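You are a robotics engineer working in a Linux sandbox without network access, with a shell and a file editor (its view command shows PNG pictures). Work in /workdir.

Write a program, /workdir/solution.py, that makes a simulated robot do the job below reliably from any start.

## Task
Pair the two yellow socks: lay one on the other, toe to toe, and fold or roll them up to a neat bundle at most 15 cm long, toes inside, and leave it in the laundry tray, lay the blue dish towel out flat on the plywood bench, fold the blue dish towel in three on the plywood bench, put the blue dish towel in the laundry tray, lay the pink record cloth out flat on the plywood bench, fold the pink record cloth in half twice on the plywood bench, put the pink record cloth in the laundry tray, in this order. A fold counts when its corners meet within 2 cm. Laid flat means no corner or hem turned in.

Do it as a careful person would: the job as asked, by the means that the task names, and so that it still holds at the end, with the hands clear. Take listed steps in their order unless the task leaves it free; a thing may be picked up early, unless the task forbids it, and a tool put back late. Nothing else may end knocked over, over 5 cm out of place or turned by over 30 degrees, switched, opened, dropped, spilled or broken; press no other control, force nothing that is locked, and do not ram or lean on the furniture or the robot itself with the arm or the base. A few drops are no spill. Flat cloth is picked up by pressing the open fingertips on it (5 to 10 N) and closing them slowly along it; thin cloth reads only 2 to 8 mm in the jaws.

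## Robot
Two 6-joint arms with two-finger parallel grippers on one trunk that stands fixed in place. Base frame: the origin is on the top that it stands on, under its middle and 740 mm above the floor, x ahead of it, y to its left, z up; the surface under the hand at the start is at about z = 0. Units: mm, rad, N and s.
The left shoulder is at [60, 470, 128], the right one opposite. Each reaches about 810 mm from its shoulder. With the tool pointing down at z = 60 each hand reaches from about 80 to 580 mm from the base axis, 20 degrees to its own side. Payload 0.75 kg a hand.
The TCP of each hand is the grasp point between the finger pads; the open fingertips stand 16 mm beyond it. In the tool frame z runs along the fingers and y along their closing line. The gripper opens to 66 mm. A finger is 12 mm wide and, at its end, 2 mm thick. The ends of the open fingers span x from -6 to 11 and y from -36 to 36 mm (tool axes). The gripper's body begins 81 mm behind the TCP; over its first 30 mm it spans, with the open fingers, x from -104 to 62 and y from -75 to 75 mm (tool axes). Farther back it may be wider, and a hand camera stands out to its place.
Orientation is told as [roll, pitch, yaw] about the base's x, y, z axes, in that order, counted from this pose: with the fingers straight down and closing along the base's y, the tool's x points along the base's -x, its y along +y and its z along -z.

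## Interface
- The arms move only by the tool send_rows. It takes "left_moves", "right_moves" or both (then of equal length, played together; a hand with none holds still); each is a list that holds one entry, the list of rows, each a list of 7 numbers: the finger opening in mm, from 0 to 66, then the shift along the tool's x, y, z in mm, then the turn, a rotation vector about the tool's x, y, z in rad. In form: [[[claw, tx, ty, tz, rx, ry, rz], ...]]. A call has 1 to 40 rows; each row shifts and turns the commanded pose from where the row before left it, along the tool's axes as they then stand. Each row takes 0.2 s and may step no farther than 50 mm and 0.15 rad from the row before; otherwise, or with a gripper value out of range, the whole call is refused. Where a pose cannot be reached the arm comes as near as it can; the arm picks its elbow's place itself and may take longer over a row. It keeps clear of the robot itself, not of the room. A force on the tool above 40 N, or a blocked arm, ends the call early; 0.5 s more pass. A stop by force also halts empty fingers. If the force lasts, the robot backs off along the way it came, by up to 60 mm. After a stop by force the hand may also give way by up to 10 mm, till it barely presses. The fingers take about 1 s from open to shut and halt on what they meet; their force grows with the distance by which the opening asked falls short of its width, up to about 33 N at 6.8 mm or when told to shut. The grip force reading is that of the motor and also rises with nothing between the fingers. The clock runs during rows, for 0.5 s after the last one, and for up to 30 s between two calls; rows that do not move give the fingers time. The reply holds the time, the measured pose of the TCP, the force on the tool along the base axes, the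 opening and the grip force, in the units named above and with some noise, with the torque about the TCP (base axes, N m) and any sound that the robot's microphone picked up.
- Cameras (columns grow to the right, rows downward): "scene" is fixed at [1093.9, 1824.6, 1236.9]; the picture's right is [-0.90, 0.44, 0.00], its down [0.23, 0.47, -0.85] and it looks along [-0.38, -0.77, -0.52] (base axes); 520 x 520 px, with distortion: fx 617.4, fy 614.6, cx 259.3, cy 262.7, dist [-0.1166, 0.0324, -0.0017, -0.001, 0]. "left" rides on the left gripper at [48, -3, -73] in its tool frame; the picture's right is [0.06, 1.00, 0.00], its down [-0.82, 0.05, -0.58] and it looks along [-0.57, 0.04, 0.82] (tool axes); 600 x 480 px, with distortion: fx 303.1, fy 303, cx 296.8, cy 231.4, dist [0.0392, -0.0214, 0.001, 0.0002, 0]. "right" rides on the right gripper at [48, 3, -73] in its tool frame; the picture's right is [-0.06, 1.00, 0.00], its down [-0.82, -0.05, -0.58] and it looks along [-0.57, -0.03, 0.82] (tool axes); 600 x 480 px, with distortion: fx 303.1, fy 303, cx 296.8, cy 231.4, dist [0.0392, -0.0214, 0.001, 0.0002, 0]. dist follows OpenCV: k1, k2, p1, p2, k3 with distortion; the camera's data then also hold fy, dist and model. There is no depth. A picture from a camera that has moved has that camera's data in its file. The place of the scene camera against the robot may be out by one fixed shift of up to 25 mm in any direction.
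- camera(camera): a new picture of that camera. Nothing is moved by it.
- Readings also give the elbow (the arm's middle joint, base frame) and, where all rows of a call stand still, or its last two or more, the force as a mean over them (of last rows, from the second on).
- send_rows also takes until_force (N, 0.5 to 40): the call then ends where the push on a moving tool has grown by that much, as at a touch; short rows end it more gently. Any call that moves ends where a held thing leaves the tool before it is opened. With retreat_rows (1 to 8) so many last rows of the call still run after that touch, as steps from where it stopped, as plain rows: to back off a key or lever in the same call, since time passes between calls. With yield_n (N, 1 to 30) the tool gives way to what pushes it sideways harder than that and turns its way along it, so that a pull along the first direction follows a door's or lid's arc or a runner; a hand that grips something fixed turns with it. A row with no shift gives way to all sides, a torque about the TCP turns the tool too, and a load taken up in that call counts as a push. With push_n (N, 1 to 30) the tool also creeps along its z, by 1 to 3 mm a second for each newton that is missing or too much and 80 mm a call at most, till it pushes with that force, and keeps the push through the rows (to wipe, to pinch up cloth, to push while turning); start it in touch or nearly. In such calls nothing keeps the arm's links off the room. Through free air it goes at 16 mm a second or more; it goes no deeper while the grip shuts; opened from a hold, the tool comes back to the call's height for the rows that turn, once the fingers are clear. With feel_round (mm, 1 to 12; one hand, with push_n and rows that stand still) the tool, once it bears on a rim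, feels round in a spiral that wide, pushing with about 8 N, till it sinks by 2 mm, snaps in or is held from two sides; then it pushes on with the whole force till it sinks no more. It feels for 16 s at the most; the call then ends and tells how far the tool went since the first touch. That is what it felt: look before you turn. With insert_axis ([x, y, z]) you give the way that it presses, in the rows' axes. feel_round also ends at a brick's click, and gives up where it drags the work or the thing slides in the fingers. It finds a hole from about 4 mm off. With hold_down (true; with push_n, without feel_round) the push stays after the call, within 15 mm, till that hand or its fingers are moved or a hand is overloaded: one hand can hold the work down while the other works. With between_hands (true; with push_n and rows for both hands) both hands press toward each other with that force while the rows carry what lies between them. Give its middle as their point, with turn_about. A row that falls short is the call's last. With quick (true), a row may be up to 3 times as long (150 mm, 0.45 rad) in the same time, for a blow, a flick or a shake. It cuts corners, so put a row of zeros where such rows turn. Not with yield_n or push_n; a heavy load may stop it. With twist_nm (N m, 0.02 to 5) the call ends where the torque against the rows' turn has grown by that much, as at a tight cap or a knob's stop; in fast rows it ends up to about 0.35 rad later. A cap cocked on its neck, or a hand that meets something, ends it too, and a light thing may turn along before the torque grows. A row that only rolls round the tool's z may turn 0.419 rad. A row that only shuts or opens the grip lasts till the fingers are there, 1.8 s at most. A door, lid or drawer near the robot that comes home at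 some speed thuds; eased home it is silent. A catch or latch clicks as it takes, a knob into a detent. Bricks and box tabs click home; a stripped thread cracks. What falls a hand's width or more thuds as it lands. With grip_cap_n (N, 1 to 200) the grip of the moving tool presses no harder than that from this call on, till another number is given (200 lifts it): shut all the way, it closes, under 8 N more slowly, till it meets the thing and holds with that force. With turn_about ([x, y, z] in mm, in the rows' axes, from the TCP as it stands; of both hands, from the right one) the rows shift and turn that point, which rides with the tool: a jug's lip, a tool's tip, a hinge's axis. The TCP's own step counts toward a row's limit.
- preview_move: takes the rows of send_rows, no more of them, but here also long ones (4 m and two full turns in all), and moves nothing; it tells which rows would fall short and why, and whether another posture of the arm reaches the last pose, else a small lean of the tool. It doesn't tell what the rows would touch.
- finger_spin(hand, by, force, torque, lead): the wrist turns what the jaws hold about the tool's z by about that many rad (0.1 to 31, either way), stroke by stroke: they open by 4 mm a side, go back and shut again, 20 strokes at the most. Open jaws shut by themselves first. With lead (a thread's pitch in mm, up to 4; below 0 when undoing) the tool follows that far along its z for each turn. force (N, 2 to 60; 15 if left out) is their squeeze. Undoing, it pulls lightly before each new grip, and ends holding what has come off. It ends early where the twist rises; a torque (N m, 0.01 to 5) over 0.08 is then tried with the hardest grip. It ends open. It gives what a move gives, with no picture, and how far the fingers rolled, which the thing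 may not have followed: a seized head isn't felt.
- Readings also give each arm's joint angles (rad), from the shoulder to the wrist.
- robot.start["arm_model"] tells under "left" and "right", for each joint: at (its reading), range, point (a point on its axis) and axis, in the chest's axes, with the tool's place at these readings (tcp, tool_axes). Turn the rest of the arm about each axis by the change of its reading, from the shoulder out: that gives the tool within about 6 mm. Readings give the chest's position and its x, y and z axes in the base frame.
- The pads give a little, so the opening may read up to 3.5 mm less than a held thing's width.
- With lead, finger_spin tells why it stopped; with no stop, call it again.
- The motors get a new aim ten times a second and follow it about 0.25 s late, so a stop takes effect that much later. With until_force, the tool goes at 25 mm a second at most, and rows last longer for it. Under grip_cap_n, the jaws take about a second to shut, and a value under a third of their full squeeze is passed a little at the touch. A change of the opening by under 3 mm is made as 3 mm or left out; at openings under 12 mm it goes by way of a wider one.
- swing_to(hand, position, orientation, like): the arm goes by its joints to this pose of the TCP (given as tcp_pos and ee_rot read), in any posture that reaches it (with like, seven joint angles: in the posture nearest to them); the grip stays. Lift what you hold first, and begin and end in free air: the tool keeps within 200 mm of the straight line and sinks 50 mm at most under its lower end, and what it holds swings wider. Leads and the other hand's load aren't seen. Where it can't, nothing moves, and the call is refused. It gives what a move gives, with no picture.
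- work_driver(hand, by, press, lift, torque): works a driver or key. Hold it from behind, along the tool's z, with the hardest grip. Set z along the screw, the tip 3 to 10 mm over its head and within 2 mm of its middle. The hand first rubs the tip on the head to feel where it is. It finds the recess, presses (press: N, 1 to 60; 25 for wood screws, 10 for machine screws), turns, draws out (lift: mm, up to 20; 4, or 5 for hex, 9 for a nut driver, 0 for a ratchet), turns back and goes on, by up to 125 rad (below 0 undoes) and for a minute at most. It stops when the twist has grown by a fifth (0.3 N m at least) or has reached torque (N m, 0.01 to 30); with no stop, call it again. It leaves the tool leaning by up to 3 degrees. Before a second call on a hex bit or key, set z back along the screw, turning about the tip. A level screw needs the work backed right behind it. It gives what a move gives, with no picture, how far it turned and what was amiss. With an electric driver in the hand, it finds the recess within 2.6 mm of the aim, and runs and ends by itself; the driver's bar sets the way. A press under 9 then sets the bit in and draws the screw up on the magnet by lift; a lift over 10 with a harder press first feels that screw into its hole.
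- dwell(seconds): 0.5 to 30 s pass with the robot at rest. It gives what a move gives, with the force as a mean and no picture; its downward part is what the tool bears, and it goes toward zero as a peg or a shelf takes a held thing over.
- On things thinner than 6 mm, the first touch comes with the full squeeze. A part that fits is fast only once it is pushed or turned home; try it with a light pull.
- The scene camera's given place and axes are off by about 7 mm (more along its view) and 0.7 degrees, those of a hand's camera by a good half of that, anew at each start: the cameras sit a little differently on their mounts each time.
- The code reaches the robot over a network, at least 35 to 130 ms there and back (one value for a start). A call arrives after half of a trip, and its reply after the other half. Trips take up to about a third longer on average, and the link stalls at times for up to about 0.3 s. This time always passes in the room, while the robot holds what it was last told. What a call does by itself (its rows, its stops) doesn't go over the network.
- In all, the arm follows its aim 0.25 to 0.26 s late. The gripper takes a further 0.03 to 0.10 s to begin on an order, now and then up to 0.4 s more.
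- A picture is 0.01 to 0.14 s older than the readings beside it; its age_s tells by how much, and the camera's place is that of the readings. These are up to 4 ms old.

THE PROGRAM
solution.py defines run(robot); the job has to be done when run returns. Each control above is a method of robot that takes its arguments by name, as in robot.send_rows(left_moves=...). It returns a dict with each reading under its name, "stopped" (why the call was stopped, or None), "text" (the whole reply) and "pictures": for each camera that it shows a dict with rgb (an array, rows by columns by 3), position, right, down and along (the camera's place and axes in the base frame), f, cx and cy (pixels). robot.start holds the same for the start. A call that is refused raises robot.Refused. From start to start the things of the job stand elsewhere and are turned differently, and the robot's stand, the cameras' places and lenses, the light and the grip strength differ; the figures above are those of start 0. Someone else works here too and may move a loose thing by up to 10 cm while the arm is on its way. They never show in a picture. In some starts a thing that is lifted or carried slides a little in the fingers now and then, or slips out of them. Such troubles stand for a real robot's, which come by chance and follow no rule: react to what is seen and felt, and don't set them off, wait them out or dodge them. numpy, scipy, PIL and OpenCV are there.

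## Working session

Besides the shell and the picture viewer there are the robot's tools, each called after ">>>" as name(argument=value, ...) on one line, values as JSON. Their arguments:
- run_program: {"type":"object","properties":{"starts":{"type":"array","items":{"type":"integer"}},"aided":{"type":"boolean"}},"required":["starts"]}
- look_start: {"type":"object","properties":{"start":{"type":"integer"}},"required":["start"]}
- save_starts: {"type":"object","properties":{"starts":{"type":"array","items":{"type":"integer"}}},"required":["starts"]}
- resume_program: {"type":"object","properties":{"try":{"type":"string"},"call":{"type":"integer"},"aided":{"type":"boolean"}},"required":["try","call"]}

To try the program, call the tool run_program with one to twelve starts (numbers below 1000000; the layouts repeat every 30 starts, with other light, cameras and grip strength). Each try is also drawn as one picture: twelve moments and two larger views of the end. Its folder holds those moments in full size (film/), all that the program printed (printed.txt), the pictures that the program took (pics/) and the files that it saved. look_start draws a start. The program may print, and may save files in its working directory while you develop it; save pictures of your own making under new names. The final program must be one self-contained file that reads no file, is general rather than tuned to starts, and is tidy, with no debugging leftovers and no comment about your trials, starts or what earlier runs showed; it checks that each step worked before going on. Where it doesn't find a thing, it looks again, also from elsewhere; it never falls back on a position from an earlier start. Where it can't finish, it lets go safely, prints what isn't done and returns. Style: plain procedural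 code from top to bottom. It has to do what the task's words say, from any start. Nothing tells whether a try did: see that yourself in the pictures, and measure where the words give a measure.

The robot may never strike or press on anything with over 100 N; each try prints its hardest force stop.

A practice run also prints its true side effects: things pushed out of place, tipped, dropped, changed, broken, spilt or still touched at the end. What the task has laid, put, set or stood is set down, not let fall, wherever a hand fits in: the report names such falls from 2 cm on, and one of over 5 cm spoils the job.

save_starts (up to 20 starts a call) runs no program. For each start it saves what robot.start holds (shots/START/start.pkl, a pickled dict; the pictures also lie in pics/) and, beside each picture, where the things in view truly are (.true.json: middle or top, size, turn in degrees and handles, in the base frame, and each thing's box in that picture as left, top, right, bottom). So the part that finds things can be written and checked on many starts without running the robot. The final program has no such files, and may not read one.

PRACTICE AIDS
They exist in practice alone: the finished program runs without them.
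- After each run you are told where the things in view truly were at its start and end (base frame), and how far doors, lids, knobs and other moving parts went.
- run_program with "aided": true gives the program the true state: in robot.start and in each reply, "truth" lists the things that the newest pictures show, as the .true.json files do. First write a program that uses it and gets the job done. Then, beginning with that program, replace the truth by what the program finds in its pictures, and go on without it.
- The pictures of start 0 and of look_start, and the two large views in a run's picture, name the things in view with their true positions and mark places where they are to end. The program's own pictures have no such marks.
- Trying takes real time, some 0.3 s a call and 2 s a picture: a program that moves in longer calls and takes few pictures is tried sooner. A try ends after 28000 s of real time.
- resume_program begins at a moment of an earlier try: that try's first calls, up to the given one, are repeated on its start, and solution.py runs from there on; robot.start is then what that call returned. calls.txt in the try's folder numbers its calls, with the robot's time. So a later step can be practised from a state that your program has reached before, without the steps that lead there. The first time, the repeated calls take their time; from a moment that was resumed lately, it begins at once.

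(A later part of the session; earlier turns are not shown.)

```bash
cd /workdir/dev; wc -l a_arm.py b_cam.py d_see.py c_hand.py e_cloth.py f_sock.py g_run.py; cat final.py; cat a_arm.py; cat g_run.py
```

```text
  288 a_arm.py
  139 b_cam.py
  252 d_see.py
  529 c_hand.py
  464 e_cloth.py
  254 f_sock.py
   23 g_run.py
 1949 total
"""final.py LIMIT: the deliverable"""
import sys,re
src=''.join(open(f'/workdir/dev/{p}.py').read() for p in 'a_arm b_cam d_see c_hand e_cloth f_sock g_run'.split())
src=''.join(l for l in src.splitlines(True) if '#DEV' not in l)
src=re.sub(r'TIME_LIMIT = [\d.]+','TIME_LIMIT = %.1f'%float(sys.argv[1]),src)
src=re.sub(r'\n{4,}','\n\n\n',src)
open(sys.argv[2] if len(sys.argv)>2 else '/workdir/solution.py','w').write(src)
from functools import partial
from itertools import permutations, product, takewhile

import numpy as np
import cv2
from scipy import ndimage
from scipy.spatial.transform import Rotation

# ---------------------------------------------------------------- the arms

HANDS = ('left', 'right')
SIDE = {'left': 1.0, 'right': -1.0}
UPPER_ARM, ELBOW_BEND, FOREARM, HAND = 305.94, 0.1974, 300.0, 199.7
DOWN = np.diag([-1.0, 1.0, -1.0])
TIP = np.array([3.0, 0.0, 16.0])
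OPEN = 66.0
TIME_LIMIT = 1700.0

S = {}


class GiveUp(Exception):
    """A step cannot be finished."""


def attempts(count):
    """Counts tries at a step, for as long as there is time."""
    return takewhile(lambda attempt: S['last']['time_s'] < TIME_LIMIT, range(count))


def vec(*values):
    return np.array(values, float)


def norm(v):
    return float(np.linalg.norm(v))


def unit(v):
    return np.asarray(v, float) / (norm(v) + 1e-9)


def heading(angle):
    return vec(np.cos(angle), np.sin(angle))


def angle_of(v):
    return float(np.arctan2(v[1], v[0]))


def across(v):
    return vec(-v[1], v[0])


def cross(a, b):
    return a[..., 0] * b[..., 1] - a[..., 1] * b[..., 0]


def wrap(angle):
    return (angle + np.pi) % (2 * np.pi) - np.pi


def turned(v, angle):
    return rot_z(angle)[:2, :2] @ v


def rot_z(a):
    c, s = np.cos(a), np.sin(a)
    return np.array([[c, -s, 0], [s, c, 0], [0, 0, 1.0]])


def rot_y(a):
    c, s = np.cos(a), np.sin(a)
    return np.array([[c, 0, s], [0, 1.0, 0], [-s, 0, c]])


def rot_vec(v):
    return cv2.Rodrigues(np.asarray(v, float))[0]


def forward(hand, q):
    """Place and axes of the TCP for six joint angles."""
    turn = rot_z(q[0])
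    fore = turn @ rot_y(q[1] + q[2])
    axes = fore @ rot_z(q[3]) @ rot_y(q[4]) @ rot_z(q[5])
    upper = (turn @ rot_y(q[1] + ELBOW_BEND))[:, 2]
    return S['shoulder'][hand] + UPPER_ARM * upper + FOREARM * fore[:, 2] + HAND * axes[:, 2], axes


def inverse(hand, tcp, axes):
    """Joint angles for a TCP pose, or None where the wrist is out of reach."""
    w = tcp - HAND * axes[:, 2] - S['shoulder'][hand]
    d = norm(w)
    if not 100 < d < UPPER_ARM + FOREARM - 2:
        return None
    turn, slope = np.arctan2(w[1], w[0]), np.arctan2(np.hypot(w[0], w[1]), w[2])
    lift = slope - np.arccos((UPPER_ARM ** 2 + d * d - FOREARM ** 2) / (2 * UPPER_ARM * d)) - ELBOW_BEND
    fore = slope + np.arccos((FOREARM ** 2 + d * d - UPPER_ARM ** 2) / (2 * FOREARM * d))
    m = (rot_z(turn) @ rot_y(fore)).T @ axes
    return vec(turn, lift, fore - lift, np.arctan2(m[1, 2], m[0, 2]),
               np.arccos(np.clip(m[2, 2], -1, 1)), np.arctan2(m[2, 1], -m[2, 0]))


def mirror(hand):
    return vec(-SIDE[hand], 1, 1, -SIDE[hand], 1, -SIDE[hand])


def joint_readings(hand):
    return np.delete(S['last'][hand + '_joint angles'], 2) * mirror(hand)


def read_pose(hand):
    last = S['last']
    return vec(*last[hand + '_tcp_pos']), Rotation.from_euler('xyz', last[hand + '_ee_rot']).as_matrix() @ DOWN


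# A pose is [x, y, z, yaw, lean x, lean y]: where the fingertips are, which way the hand's camera
# faces, and how far (rad) the fingers tilt from straight down toward +x and +y.

def pose(xy, z, yaw, lean=(0, 0)):
    return vec(xy[0], xy[1], z, yaw, lean[0], lean[1])


def raised(p, z):
    return pose(p, z, p[3], p[4:])


def shifted(p, by):
    return pose(p[:2] + by, p[2], p[3], p[4:])


def frame_of(p):
    axes = rot_vec([p[5], -p[4], 0]) @ rot_z(p[3]) @ DOWN
    return p[:3] - axes @ TIP, axes


def backed(p, by):
    """A pose drawn back along the fingers."""
    return p - np.r_[by * frame_of(p)[1][:, 2], 0, 0, 0]


def pose_of(hand, tcp, axes):
    z = axes[:, 2]
    lean = unit(z[:2]) * np.arccos(np.clip(-z[2], -1, 1))
    level = rot_vec([lean[1], -lean[0], 0]).T @ axes
    tip = tcp + axes @ TIP
    out = bearing(hand, tip)
    return pose(tip, tip[2], out + wrap(angle_of(-level[:, 0]) - out), lean)


def bearing(hand, xy):
    """The direction from a hand's shoulder to a place."""
    return angle_of(np.asarray(xy[:2]) - S['shoulder'][hand][:2])


def distance(hand, xy):
    return norm(np.asarray(xy[:2]) - S['shoulder'][hand][:2])


def motor_angles(hand, p):
    """What the motors must read for the fingertips to be truly at a pose; None if they cannot."""
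    q = inverse(hand, *frame_of(p))
    if q is None:
        return None
    q = q - S['error'][hand][:6]
    fits = -1.7 < q[1] < 1.2 and 0.55 < q[2] < 3.0 and abs(q[3]) < 1.6 and 0.15 < q[4] < 2.16 and abs(q[5]) < 3.02
    return q if fits else None


def within_reach(hand, p, way, most=1.5):
    """The pose with as little further lean along `way` as brings it in reach, or None."""
    for extra in np.arange(0, most, 0.03):
        trial = p + np.r_[0, 0, 0, 0, way * extra]
        if motor_angles(hand, trial) is not None:
            return trial
    return None


def where(hand):
    """The true pose of the fingertips, from the motors and the calibration."""
    return pose_of(hand, *forward(hand, joint_readings(hand) + S['error'][hand][:6]))


def motor_frame(hand, p):
    """What the TCP must read for the fingertips to be at a pose, leaning more or turning less if need be; else None."""
    out = bearing(hand, p)
    for way in (1, -1):
        for limit in (2.9, 2.6, 2.3):
            near = within_reach(hand, pose(p, p[2], out + np.clip(p[3] - out, -limit, limit), p[4:]), way * heading(out))
            if near is not None:
                return forward(hand, motor_angles(hand, near))
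    return None


def step_between(a, b):
    return np.r_[a[1].T @ (b[0] - a[0]), cv2.Rodrigues(a[1].T @ b[1])[0].ravel()]


def split(a, b, parts):
    """The step from one frame to another, as so many rows."""
    turn = step_between(a, b)[3:] / parts
    frames = [(a[0] + (b[0] - a[0]) * k / parts, a[1] @ rot_vec(turn * k)) for k in range(parts + 1)]
    return [step_between(u, v) for u, v in zip(frames, frames[1:])]


def move(*legs, **options):
    """Plays legs one after the other; returns False if they are out of reach or the robot stopped on the way.

    A leg is a dict: under a hand's name its next pose, 'grip' the openings by hand,
    'speed' in mm/s and 'rows' the least number of rows.
    """
    hands = [h for h in HANDS if any(h in leg or h in leg.get('grip', {}) for leg in legs)]
    if any(leg.get('speed', 0) > 245 for leg in legs):
        options['quick'] = True
    longest, widest = (148, 0.44) if 'quick' in options else (49, 0.147)
    rows = {h: [] for h in hands}
    aim, sent, grip = dict(S['aim']), dict(S['sent']), dict(S['grip'])
    for leg in legs:
        goal = {h: leg.get(h, aim[h]) for h in hands}
        opening = {h: leg.get('grip', {}).get(h, grip[h]) for h in hands}
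        way = max(norm(goal[h][:3] - aim[h][:3]) for h in hands)
        turn = max(norm(goal[h][3:] - aim[h][3:]) for h in hands)
        count = int(max(leg.get('rows', 1), np.ceil(way / (0.2 * leg.get('speed', 230))), np.ceil(1.1 * turn / widest)))
        for share in np.arange(1, count + 1) / count:
            frame = {h: motor_frame(h, aim[h] + share * (goal[h] - aim[h])) if h in leg else sent[h] for h in hands}
            if None in frame.values():
                log('RES unreachable', aim, goal)  #DEV
                return False
            steps = [step_between(sent[h], frame[h]) for h in hands]
            parts = 1 + int(max(max(norm(s[:3]) / longest, norm(s[3:]) / widest) for s in steps))
            for h in hands:
                width = grip[h] + share * (opening[h] - grip[h])
                rows[h] += [np.round(np.r_[width, s], 6).tolist() for s in split(sent[h], frame[h], parts)]
                sent[h] = frame[h]
        aim.update(goal)
        grip.update(opening)
    for first in range(0, len(rows[hands[0]]), 40):
        S['last'] = S['robot'].send_rows(**{h + '_moves': [rows[h][first:first + 40]] for h in hands}, **options)
        trace_move(hands, sent, len(rows[hands[0]]))  #DEV
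        if S['last']['stopped'] or 'out of reach' in S['last']['text']:
            for h in hands:
                take_stock(h, 0 in (S['grip'][h], grip[h]))
                if joint_readings(h)[2] < ELBOW_BEND + 0.05:
                    bend_elbow(h)
            return False
    S['aim'], S['sent'], S['grip'] = aim, sent, grip
    return True


def take_stock(hand, told_to_shut=False):
    """Starts the bookkeeping of commands anew from the readings."""
    S['aim'][hand], S['sent'][hand] = where(hand), read_pose(hand)
    opening = S['last'][hand + '_opening']
    S['grip'][hand] = 0.0 if told_to_shut and opening < 24 else float(np.clip(opening, 0.1, OPEN))


def realign(hand):
    """Sends a hand to its commanded pose anew and by its joints, since the robot shifts that while it keeps up a push."""
    tcp, axes = S['sent'][hand]
    q = inverse(hand, tcp, axes)
    like = np.insert((joint_readings(hand) if q is None else q) * mirror(hand), 2, 0.0)
    try:
        S['last'] = S['robot'].swing_to(hand=hand, position=tcp.tolist(), like=like.tolist(),
                                        orientation=Rotation.from_matrix(axes @ DOWN).as_euler('xyz').tolist())
        trace_move([hand], S['sent'], 0)  #DEV
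    except S['robot'].Refused:
        take_stock(hand, S['grip'][hand] == 0)


def bend_elbow(hand):
    """Frees an arm whose elbow has snapped through at full stretch."""
    p = S['aim'][hand]
    p = raised(shifted(p, -60 * heading(bearing(hand, p))), max(p[2], 100))
    log('RES elbow', hand)  #DEV
    if motor_frame(hand, p):
        S['aim'][hand], S['sent'][hand] = p, motor_frame(hand, p)
        realign(hand)


def begin(robot):
    S.clear()
    S.update(robot=robot, last=robot.start, aim={}, sent={}, grip={}, doubted=False, misses=0, lead=vec(1, 0),
             floor=dict.fromkeys(HANDS, 2.0), error={h: np.zeros(12) for h in HANDS})
    chest = vec(*robot.start['chest position'])
    S['shoulder'] = {h: chest + robot.start['arm_model'][h]['point'][1] for h in HANDS}
    for hand in HANDS:
        take_stock(hand)



# ---------------------------------------------------------------- the job

def run(robot):
    to_do = ['the socks, paired, in the tray', 'the dish towel, folded, in the tray', 'the record cloth, folded, in the tray']
    begin(robot)
    try:
        pics = survey()
        calibrate(pics)
        learn_bench(pics)
        find_tray(pics)
        heap = find(TOWEL['colour'], pics, 12.0)[0]['centre']
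        park(RECORD_CLOTH, pics)
        pair_socks(overview(60))
        to_do.pop(0)
        fold_away(TOWEL, fold_towel, look_at(heap))
        to_do.pop(0)
        fold_away(RECORD_CLOTH, fold_record_cloth, look_at(PARKING))
    except (GiveUp, robot.Refused) as reason:
        print('Stopped: %s. Not done: %s.' % (reason, '; '.join(to_do)))
        put_down(HANDS)
    move({h: raised(S['aim'][h], 260) for h in HANDS}, {h: rest(h) for h in HANDS})
```

```bash
cd /workdir/dev; head -c 29000 e_cloth.py
```

```text
# ---------------------------------------------------------------- laying a cloth out flat

# A cloth is laid out along its lane. One that is short enough lands flatter when it is laid toward the robot: `away` is the cost of not doing so.
TOWEL = dict(name='blue dish towel', colour='blue', width=274.0, length=403.0, lane=10.0, away=0.0)
RECORD_CLOTH = dict(name='pink record cloth', colour='pink', width=259.0, length=259.0, lane=20.0, away=1.5)
TRAILS = {'right': (vec(190, 140), vec(0.6, -0.8)), 'left': (vec(450, 200), vec(-0.55, -0.83))}
PARKING = vec(295, -435)
NEARLY_FLAT, RIDGE = 0.85, 44.0


def share_of(cloth, shape):
    return shape['area'] / (cloth['width'] * cloth['length'])


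def hem_grips(shape, box):
    """Grips on the hem at which a box begins, as near to its two corners as the cloth lies under the finger."""
    grips = []
    for j in (0, 1):
        along, inward = unit(box[0, 1 - j] - box[0, j]), unit(box[1, j] - box[0, j])
        places = [box[0, j] + inset * along + DEPTH * inward for inset in INSET + np.arange(0, 61, 5)]
        grips.append((next((at for at in places if shape['mask'][cell_of(at - 10 * along)]), places[-1]), inward))
    return grips


def corner_grips(shape, corner, inward):
    """Ways to pinch a corner, each with its cost: square to the hem that is to be held, along its own axis, or along the hem."""
    if corner['inward'] is None:
        at = corner['at'] + DEPTH * inward
        return [(2.7, (at, inward))] if all(shape['mask'][cell_of(at + side * across(inward))] for side in (-10, 10)) else []
    along = across(inward) * np.sign(across(inward) @ corner['inward'])
    ways, costs = (inward, corner['inward'], along), (0.0, 0.6 * abs(corner['inward'] @ inward) + 0.1, 1.2)
    if shape['doubled'] and corner['angle'] > 1.15:
        # With both fingers standing on the cloth, the pinch takes only the upper of two layers.
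        grips = [(corner['at'] + 27 * corner['inward'] + RIDGE * way, way) for way in ways]
    else:
        grips = [(corner['at'] + 23 * corner['inward'] + (26 - 10 * corner['inward'] @ way) * way, way) for way in ways]
        grips[1] = tip_grip(shape, corner['at'])
    return zip(costs, grips)


def pairs_on(shape, reach):
    """Pairs of places to hold, in the order of the outline: two corners, or a sharp one and the first point so far from it."""
    corners = [c for c in corners_of(shape) if c['angle'] < 2.15]
    pairs = list(permutations(corners, 2))
    for corner in corners:
        order = np.roll(np.arange(len(shape['line'])), -corner['index'])
        far = order[np.linalg.norm(shape['line'][order] - corner['at'], axis=1) > reach]
        if len(far) and corner['angle'] < 1.8:
            ahead, behind = (dict(at=shape['line'][i], index=i, angle=0.0, inward=None) for i in far[[0, -1]])
            pairs += [(corner, ahead), (behind, corner)]
    return pairs


def holds_on(cloth, shape):
    """The ways to hold a cloth in two places, each with its cost: best are two sound corners of a short hem."""
    width, length, line = cloth['width'], cloth['length'], shape['line']
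    options = []
    if share_of(cloth, shape) > NEARLY_FLAT:
        for way in (vec(1, 0), vec(0, 1), vec(0, -1), vec(-1, 0)):
            box = box_of(shape, way)
            hems = sides_of(box)[1]
            long = hems.mean() > width + 50
            cost = sum(min(dent(shape, at), 30) for at in box[0]) / 6 + np.clip((length if long else width) - hems[0] - 8, 0, 40) / 8
            options.append((cost - 6 + 7 * long + 2 * cloth['away'] * (way[0] >= 0), hem_grips(shape, box)))
        return options
    for a, b in pairs_on(shape, width - INSET):
        arc = np.roll(line, -a['index'], 0)[:(b['index'] - a['index']) % len(line)]
        span, along = norm(b['at'] - a['at']), unit(b['at'] - a['at'])
        if len(arc) > len(line) / 2 or span < 175:
            continue
        bulge = cross(arc - a['at'], along)
        cost = min([cost + abs(full - span) / 60 for cost, full in ((0, width), (1, length)) if span < full + 14], default=9)
        cost += min(bulge.max(), 120) / 40 + max(-bulge.min() - 20, 0) / 10 + sum(max(c['angle'] - 1.75, 0) / 0.2 for c in (a, b))
        for (more_a, grip_a), (more_b, grip_b) in product(*(corner_grips(shape, c, across(along)) for c in (a, b))):
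            options.append((cost + more_a + more_b, [grip_a, grip_b]))
    return options


def best_hold(cloth, shape, anew, shun):
    """The most promising two-handed hold, with the turn that brings the hands abreast; None if none is any good.

    If it is to be done `anew`, a hold that turns the cloth is preferred, since the last one did no good.
    """
    best, least = None, 7.0
    for cost, pair in sorted(holds_on(cloth, shape), key=lambda option: option[0]):
        for left, right in (pair, pair[::-1]):
            span = left[0] - right[0]
            turn = wrap(np.pi / 2 - angle_of(span))
            room = norm(span) - 45 * sum(abs(inward @ unit(span)) for at, inward in pair)
            if cost < least and abs(turn) < 1.85 and room > 140 + 70 * np.clip(abs(turn) - 0.5, 0, 1):
                again = all(any(norm(at - 30 * inward - p) < 60 for p in shun) for at, inward in pair)
                total = cost + 0.4 * abs(turn) + anew * (abs(turn) < 0.6) + 2.5 * again + effort('left', left) + effort('right', right)
                total += cloth['away'] * (turned(left[1] + right[1], turn)[0] > -0.5)
                if total < least and wrist_gap({'left': left, 'right': right}, turn) > 235:
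                    best, least = ({'left': left, 'right': right}, turn), total
    log('RES hold', round(least, 1), best)  #DEV
    return best


def lay(cloth, shape, grips, turn):
    """Lifts a cloth with both hands, pulls it taut and lays it out, held hem first; returns where it was let go.

    A hem is laid down on its other face: so the crease of the pinch curls it up and does not tuck it under.
    The way from that hem to the other one is noted as the lead.
    """
    def abreast(x, z):
        # A cloth that is held by its long side goes to the right, where both hands will reach its short hem.
        y = min(cloth['lane'] if gap < width + 10 else -100, tray_edge() - 60 - gap / 2)
        return {h: pose((x, y + SIDE[h] * gap / 2), z, yaws[h], (0, -SIDE[h] * lean_for(gap))) for h in HANDS}

    if not take(shape, grips, dict.fromkeys(grips, turn), RIDGE + 2 if shape['doubled'] else 52):
        return [at for at, inward in grips.values()]
    width, length, gap = cloth['width'], cloth['length'], hand_gap()
    yaws = {h: np.clip(S['aim'][h][3] + turn + SIDE[h], -2.1, 2.1) - SIDE[h] for h in HANDS}
    inward = {h: turned(grips[h][1], turn) for h in HANDS}
    slack = min((full - 2 * INSET - gap for full in (width, length)), key=abs)
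    if abs(slack) < 25:
        gap += max(slack, 0) / 2
    elif carry(*hoist(abreast(270, 300))):
        gap = stretch(np.hypot(width, length) - 60)
    hang = (length if gap < width + 10 else width) - DEPTH
    way = vec(-1 if (inward['left'] + inward['right'])[0] < -0.5 and gap < length else 1, 0)
    run = min(hang + (35 if abs(gap + 2 * INSET - width) < 20 else 110), 390 if way[0] > 0 else 370)
    places = {h: leaning_back(h, p, way) for h, p in abreast(150 + run if way[0] > 0 else 220, 7).items()}
    log('RES lay', 'away' if way[0] > 0 else 'toward', round(gap), run, [p[4:] for p in places.values()])  #DEV
    if not spread(places, run * way, hang, brush=way):
        return []
    S['lead'] = -way
    if D.get('lay'): snap('left'); note('released', cloth['colour']); peek('released')  #DEV
    inward = {h: vec(-way[0] * abs(v[0]), v[1]) for h, v in inward.items()}
    stroke({h: (p[:2] + PIN * inward[h], inward[h]) for h, p in places.items()})
    return [p[:2] for p in places.values()]


def flaws_of(cloth, shape, slack):
    """Where a cloth that lies nearly flat falls short of its full outline: by how much, and a grip to stroke from."""
    box = box_of(shape, vec(1, 0))
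    sizes = np.array(sides_of(box))
    full = vec(cloth['length'], cloth['width'])[::1 if sizes[0].mean() > sizes[1].mean() else -1]
    axes = unit((box[1] - box[0]).sum(0)), unit((box[:, 1] - box[:, 0]).sum(0))
    lack = full * np.clip((sizes.mean(1) / full).max() - 0.01, 1, 1.025) - sizes.mean(1) + 2
    flaws = []
    for u, v in np.ndindex(5, 5):
        inward = vec((u == 0) - (u == 4), (v == 0) - (v == 4))
        if inward.any():
            along, beside = vec(4 - u, u) / 4, vec(4 - v, v) / 4
            at, way = beside @ (along @ box.swapaxes(0, 1)), unit(inward @ axes)
            short = np.maximum(full - 8, sizes.max(1) - 4) - [beside @ sizes[0], along @ sizes[1]]
            size = max(dent(shape, at) + 1, *np.abs(inward) * np.maximum(short, lack))
            flaws.append((size, at + max(52, 2 * dent(shape, at) + 18) * way, way))
    worst = []
    for size, at, way in sorted(flaws, key=lambda flaw: -flaw[0]):
        if size > 11 + slack and all(norm(at - grip[0]) > 100 for _, grip in worst):
            worst.append((size, (at, way)))
    log('RES flat?', sizes.round(0).tolist(), round(max(f[0] for f in flaws), 1), [g[1][0].round(0).tolist() for g in worst])  #DEV
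    return worst


def flatten(cloth, shape, shun):
    """Lifts, lays and strokes a cloth again and again, till it lies flat with its length away from the robot; returns it."""
    widest, in_vain, slack, stroked, hold = 0.0, 0, 0.0, False, None
    for attempt in attempts(40):
        share = share_of(cloth, shape)
        note(f"flatten {attempt} share {share:.2f}", cloth['colour'])  #DEV
        if share > NEARLY_FLAT:
            box, flaws = box_of(shape, vec(1, 0)), flaws_of(cloth, shape, slack)
            handy = (sides_of(box)[0].mean() > cloth['length'] - 50 and unit(box[1, 0] - box[0, 0])[0] > 0.92
                     and abs(shape['centre'][1] - cloth['lane']) < 70 and 125 < box[..., 0].min() and box[..., 0].max() < 630)
            if handy and not flaws:
                return shape
            if handy and flaws[0][0] < 45 and not stroked:
                for size, grip in flaws[:4]:
                    stroke({handier(grip): grip})
                shape, stroked = find(cloth['colour'], overview(shape['centre'][1]))[0], True
                slack += 1 if slack else 3
                continue
        in_vain, widest = (0 if share > min(widest + 0.04, NEARLY_FLAT) else in_vain + 1), max(widest, share)
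        neat = shape['area'] > 0.88 * size_of(shape).prod()
        shape['doubled'] = share < 0.6 and (hold is not None or neat)
        log('RES doubled', shape['doubled'])  #DEV
        hold = best_hold(cloth, shape, 3 * in_vain * (share < NEARLY_FLAT), shun) if in_vain < 3 and share > 0.3 else None
        if hold:
            shun = lay(cloth, shape, *hold)
        else:
            hand, grip = best_tip(shape, ('right', 'left'), shun)
            start, way = TRAILS[hand]
            hang = np.hypot(cloth['width'], cloth['length']) - DEPTH - 20
            run = way * min(hang + 110, 540 if hand == 'right' else 420)
            shun, widest = [start + run if trail(shape, hand, grip, start + run, run, hang) else grip[0]], 0.0
        shape, stroked = find(cloth['colour'], overview(cloth['lane'] - 30 if hold else -110))[0], False
    raise GiveUp('the %s does not lie flat' % cloth['name'])


# ---------------------------------------------------------------- folding a cloth and putting it away

LEFT, RIGHT = vec(0, 1), vec(0, -1)

# By colour, how far ahead a cloth is taken over the edge of the bench, and where the tray is brought for it.
BRINK = {'blue': 510.0, 'pink': 380.0}
TRAY_AT_HAND = {'blue': vec(400, -30), 'pink': vec(325, 35)}

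# The least and the most that a folded cloth may measure, in width and length, when its corners meet.
IN_THREE, IN_HALF, IN_FOUR = ((129, 269), (150, 293)), ((124, 254), (143, 284)), ((123, 126), (141, 143))


def square_up(shape):
    """Draws a flat cloth that lies askew out along its shorter diagonal, or its corners could not meet."""
    for attempt in range(2):
        box = box_of(shape, vec(1, 0))
        diagonals = [(box[end, 1], box[1 - end, 0]) for end in (0, 1)]
        spans = [np.ptp(shape['line'] @ unit(left - right)) for left, right in diagonals]
        note(f"skew {spans[0] - spans[1]:.0f}", shape['colour'])  #DEV
        if np.ptp(spans) < 9:
            break
        ends = diagonals[np.argmin(spans)]
        inward = unit(ends[1] - ends[0])
        pull_apart({h: (at + 42 * SIDE[h] * inward, SIDE[h] * inward) for h, at in zip(HANDS, ends)}, 0.48 * np.ptp(spans) + 3)
        shape = find(shape['colour'], overview(shape['centre'][1]))[0]
    else: note('skew end', shape['colour'])  #DEV
    return shape


def grips_across(box, share, beyond):
    """By hand, grips near both sides of a box, so far beyond the line that cuts it at a share of its length."""
    line, inward = (1 - share) * box[0] + share * box[1], unit((box[1] - box[0]).sum(0))
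    line = line[np.argsort(-line[:, 1])] + beyond * inward
    return {h: (at + 20 * unit(line.mean(0) - at), inward) for h, at in zip(HANDS, line)}


def take_crease(shape, box, share):
    """Pinches a ridge up along the line at this share of a cloth's length; returns whether both hands have it.

    After a miss the cloth no longer lies flat, so there is only one try, and the next one is tilted otherwise.
    """
    grips, tilt = grips_across(box, share, RIDGE / 2), (0.0, -0.012, 0.012)[S['misses'] % 3]
    here = take(boxed(shape, box), grips, dict.fromkeys(grips, 0.0), RIDGE, tries=[(tilt, 0, 11)])
    note(f"fold {box.reshape(4, 2).round(0).tolist()} here {here}", shape['colour'])  #DEV
    S['misses'] += not here
    return bool(here)


def fold_in_three(shape, way):
    """Takes a cloth a third along `way` and lays that crease on the other hem, the first third trailing on top."""
    log('RES crease', RIDGE)  #DEV
    box = box_of(shape, way)
    ends = grips_across(box, 1.0, 4 - RIDGE / 2)
    there = sight(boxed(shape, box), stances(ends, dict.fromkeys(ends, 0.0)), ends)
    if there and take_crease(shape, box, 0.331 if way[0] > 0 else 0.347):
        places = {h: pose(at + there[h], 10, S['aim'][h][3], S['aim'][h][4:]) for h, (at, inward) in ends.items()}
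        if flip({h: leaning_back(h, p, ends[h][1]) for h, p in places.items()}, 26):
            snap('left'); note('laid', shape['colour'])  #DEV
            stroke({h: (p[:2] - PIN * ends[h][1], -ends[h][1]) for h, p in places.items()})
            S['lead'] = way
    return find(shape['colour'], overview(shape['centre'][1]), 6.0)[0]


def fold_in_half(shape, way):
    """Lifts a cloth by its middle line till both halves hang, and lays them down along `way`, the crease leading."""
    log('RES crease', RIDGE)  #DEV
    box, goal = box_of(shape, way), vec(BRINK[shape['colour']], -30) + 58 * way
    if take_crease(shape, box, 0.49):
        gap, turn = hand_gap(), wrap(angle_of(way) - angle_of((box[1] - box[0]).sum(0)))
        places = {h: pose(goal + vec(0, SIDE[h] * gap / 2), 8, p[3] + turn, p[4:]) for h, p in S['aim'].items()}
        if spread({h: leaning_back(h, p, way) for h, p in places.items()}, 150 * way, 115, 30, glide=105):
            snap('left'); note('laid', shape['colour'])  #DEV
            stroke({h: (p[:2] - PIN * way, -way) for h, p in places.items()})
    return find(shape['colour'], overview(shape['centre'][1]), 6.0)[0]


def look_at_edge(colour):
    """Pictures of the right edge of the bench; notes where that is."""
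    pics = []
    for x in BRINK[colour] + vec(0, -90, 90):
        pics += look_at(vec(x, -430))
        S['edge'] = right_edge(pics, x)
        if S['edge'] is not None:
            return pics
    raise GiveUp('the edge of the bench is not to be seen')


def find_at_edge(colour):
    return find(colour, look_at_edge(colour), 7.0)[0]


def end_toward(strip, way, length):
    """The middle of a strip's end toward `way`, measured off from the other one since it may droop, and the way into the strip."""
    box = box_of(strip, -way)
    inward = unit((box[1] - box[0]).sum(0))
    return box[1].mean(0) - length * inward, inward


def corner_toward(shape, way):
    """The corner of a folded cloth that lies farthest along `way`, and the direction that halves it."""
    box = box_of(shape, vec(1, 0))
    i, j = np.unravel_index((box @ way).argmax(), (2, 2))
    return box[i, j], unit(unit(box[1 - i, j] - box[i, j]) + unit(box[i, 1 - j] - box[i, j]))


def overhang(shape, locate, way, goal):
    """Slides a folded cloth till its end or corner toward `way` juts out so far over the right edge of the bench.

    `locate` tells where that is, and which way leads into the cloth. Returns the cloth anew, and a grip on the part that juts out or None.
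    """
    for attempt in range(7):
        end, inward = locate(shape, way)
        juts, turn = S['edge'] - end[1], wrap(np.pi / 2 - angle_of(inward))
        note(f"overhang {juts:.0f} {inward}", shape['colour'])  #DEV
        if abs(juts - goal) < 3.6 + attempt and abs(turn) < 0.12 + 0.02 * attempt:
            return shape, (end + (juts - 2) * inward, inward)
        at, x = end + 92 * inward, BRINK[shape['colour']]
        path = [at] * int(abs(turn) > 0.8) + [vec(x, -150)] * int(at[1] > -150)
        turn = slide(at, -turn / 2, turn, path + [vec(x, S['edge'] - goal + 92 + np.clip(0.5 * (juts - goal), -5, 6))])
        shape, way = find_at_edge(shape['colour']), turned(-inward, turn)
    return shape, None


def take_overhang(tips, inward):
    """Reaches in from beside the bench, one finger under the jutting end, and grips all its layers flat."""
    def reach(beyond, z):
        return {'right': raised(shifted(grip, beyond * inward), z) - np.r_[(where('right') - S['aim']['right'])[:3], 0, 0, 0]}
    grip = pose(tips, 3, angle_of(inward) - np.pi / 2, 1.35 * inward)
    beside = raised(shifted(grip, -35 * inward), -3)
    travel({'right': raised(beside, 110)}, 56)
    for attempt in range(3):
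        # Wide open, the lower finger gets under a drooping end, but it would also pass under the top of the bench.
        if (move({'right': beside, 'speed': 200}, {'right': shifted(beside, 10 * inward), 'speed': 50}, {'rows': 1})
                and move({**reach(-3, 1), 'speed': 80}, {'grip': {'right': 34}, 'rows': 3}, {**reach(4, 1), 'rows': 2}, {'rows': 1})):
            move({**reach(0, 3), 'grip': {'right': 0}, 'rows': 4}, {'rows': 4})
            peek('shut', ['right']); log('RES gripped', where('right') - grip, state('right'))  #DEV
        on_bench = S['last']['right_opening'] > 22
        if holds('right') and not on_bench:
            return True
        move({'grip': {'right': 56}, 'rows': 4}, {'right': beside, 'speed': 80})
        if not on_bench:
            break
        grip = shifted(grip, -7 * inward)
    move({'right': raised(beside, 110)})
    return False


def lay_flap(shape, far, inward, length):
    """Turns the held end of a strip over onto its far end, which it sights on the way, since the strip may slide."""
    def stage(xy, z, lean):
        return pose(xy, z, angle_of(inward) - np.pi / 2, lean * inward)
    start = where('right')[:2]
    way = (2 * (far - start) @ inward - length) * inward
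    legs = [{'right': stage(start + share * way, 5 + rise * norm(way), lean), 'speed': 120}
            for share, rise, lean in ((0.04, 0.12, 1.0), (0.2, 0.31, 0.6), (0.45, 0.4, 0.1), (0.68, 0.33, -0.35))]
    if not carry(*legs, {'rows': 1}):
        return put_down(['right'])
    slid = drift(dict(shape, window=25), snap('right'), far)
    note(f"over {slid} depth {length - (far - start) @ inward:.0f}", shape['colour'])  #DEV
    goal = start + way + (0 if slid is None else slid @ inward) * inward
    set_down([{'right': stage(goal - 10 * inward, 34, -0.7), 'speed': 120}], {'right': stage(goal, 15, -0.7)}, 24, inward)


def fold_over(shape, way):
    """Folds a strip's right end onto its left end at the edge of the bench; its crease lies toward `way`."""
    length = sides_of(box_of(shape, LEFT))[0].mean()
    look_at_edge(shape['colour'])
    for attempt in range(3):
        shape, grip = overhang(shape, partial(end_toward, length=length), RIGHT, 24)
        if not grip:
            break
        tips, inward = grip[0] - 11 * way, grip[1]
        box = box_of(shape, inward)
        far = tips + (box[1].mean(0) - tips) @ inward * inward
        note(f"fold {box.reshape(4, 2).round(0).tolist()} here {S['edge']} {length:.0f}", shape['colour'])  #DEV
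        if take_overhang(tips, inward):
            lay_flap(boxed(shape, box), far, inward, length)
        shape = find_at_edge(shape['colour'])
        if size_of(shape)[1] < 240 or size_of(shape)[0] > 150:
            break
    return shape


def lift_into_tray(colour, locate, way, goal, spot, trailing, hang, run):
    """Takes a pack by the end or corner toward `way` and lays that at a spot in the tray, the rest trailing; returns it anew.

    Only the right hand gets a finger under a pack, at the edge of the bench, so the tray is brought within its reach.
    `spot` and `trailing` are told along the tray's axes.
    """
    fetch_tray(TRAY_AT_HAND[colour])
    trailing = turned(trailing, angle_of(S['tray']['out']))
    for way in (way, RIGHT, RIGHT):
        grip = overhang(find_at_edge(colour), locate, way, goal)[1]
        if grip and take_overhang(*grip):
            place = pose(in_tray(*spot), TRAY_FLOOR + 14, angle_of(trailing) - np.pi / 2, 0.7 * trailing)
            peek('lifted', ['right']); note('scooped', colour)  #DEV
            spread({'right': place}, -run * trailing, hang, 24)
            peek('landed', ['right']); note('landed', colour)  #DEV
            break
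    put_tray_back()
    return find(colour, tray_pictures(), 10.0)[0]


def is_folded(shape, limits, ways, gap):
    """Whether a folded cloth has the square outline of its size, and its corners toward the `ways` meet within the gap."""
    size, slack = size_of(shape), max(gap - 20, 0) / 2
    judge(f"size {size} fill {shape['area'] / size.prod():.2f}", shape)  #DEV
    if not ((limits[0] < size + slack).all() and (size - slack < limits[1]).all() and shape['area'] > 0.9 * size.prod()):
        return False
    for way in ways:
        at, inward = corner_toward(shape, way)
        hand = min(HANDS, key=lambda h: distance(h, at))
        out = bearing(hand, at)
        pic = look({hand: pose(at - 25 * inward, 55 + shape['height'], out + wrap(angle_of(inward) - out))})[0]
        note(f"gap {corner_gap(pic, shape, at, inward):.0f} {way}", shape['colour']); log('RES gapat', *at, *inward, shape['height'])  #DEV
        if corner_gap(pic, shape, at, inward) > gap:
            return False
    return True


def fold_towel(shape, gap):
    """Folds the towel in three and puts it in the tray; returns it anew, and whether all went well."""
    corners = [vec(x, y) for x in (-1, 1) for y in (1, -1)]
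    shape = fold_in_three(shape, -S['lead'])
    if not is_folded(shape, IN_THREE, corners, gap + 6):
        return shape, False
    length = sides_of(box_of(shape, LEFT))[0].mean()
    end = partial(end_toward, length=length)
    look_at_edge(shape['colour'])
    overhang(shape, end, RIGHT, 26)
    shape = lift_into_tray(shape['colour'], end, RIGHT, 26, (-88, 21 - length / 2), LEFT, length - 24, length + 35)
    return shape, lies_in_tray(shape) and is_folded(shape, IN_THREE, corners, gap + 9)


def fold_record_cloth(shape, gap):
    """Folds the record cloth in half twice and puts it in the tray; returns it anew, and whether all went well."""
    way = S['lead']
    shape = fold_in_half(shape, way)
    if not is_folded(shape, IN_HALF, (LEFT - way, RIGHT - way), gap - 1):
        return shape, False
    shape = fold_over(shape, way)
    if not is_folded(shape, IN_FOUR, [LEFT - way], gap + 2):
        return shape, False
    shape = lift_into_tray(shape['colour'], corner_toward, LEFT - way, 33, (40, -114), unit(vec(1, 1)), 165, 180)
    return shape, lies_in_tray(shape) and is_folded(shape, IN_FOUR, [vec(-1, -1)], gap + 4)


def fold_away(cloth, fold, pics):
    """Lays a cloth out flat, folds it and puts it in the tray; begins anew where a step comes out badly."""
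    shape, shun = find(cloth['colour'], pics, 8.0)[0], []
    for attempt in attempts(40):
        shape, done = fold(square_up(flatten(cloth, shape, shun)), 19 + attempt / 4)
        if done:
            return
        shun = [corner_toward(shape, S['lead'] + vec(0, y))[0] for y in (1, -1)]
    raise GiveUp('the %s does not stay folded' % cloth['name'])


def park(cloth, pics):
    """Moves a heap to the far right, out of the way of the other things."""
    for attempt in range(4):
        shape = find(cloth['colour'], pics, 12.0)[0]
        if shape['line'][:, 1].max() < -285:
            break
        grip = min(middle_grips(shape), key=lambda g: effort('right', g) + abs(g[1][0]))
        if take(shape, {'right': grip}, {'right': 0.0}, 60, top=50):
            place = moved_to('right', PARKING, 30)
            set_down(hoist({'right': raised(place, 230)}) + [{'right': raised(place, 50)}], {'right': place}, 60)
        pics = look_at(PARKING) + look_at(shape['centre'])
```

```bash
cd /workdir/dev; tail -c +29001 e_cloth.py
```

```text
(no output)
```

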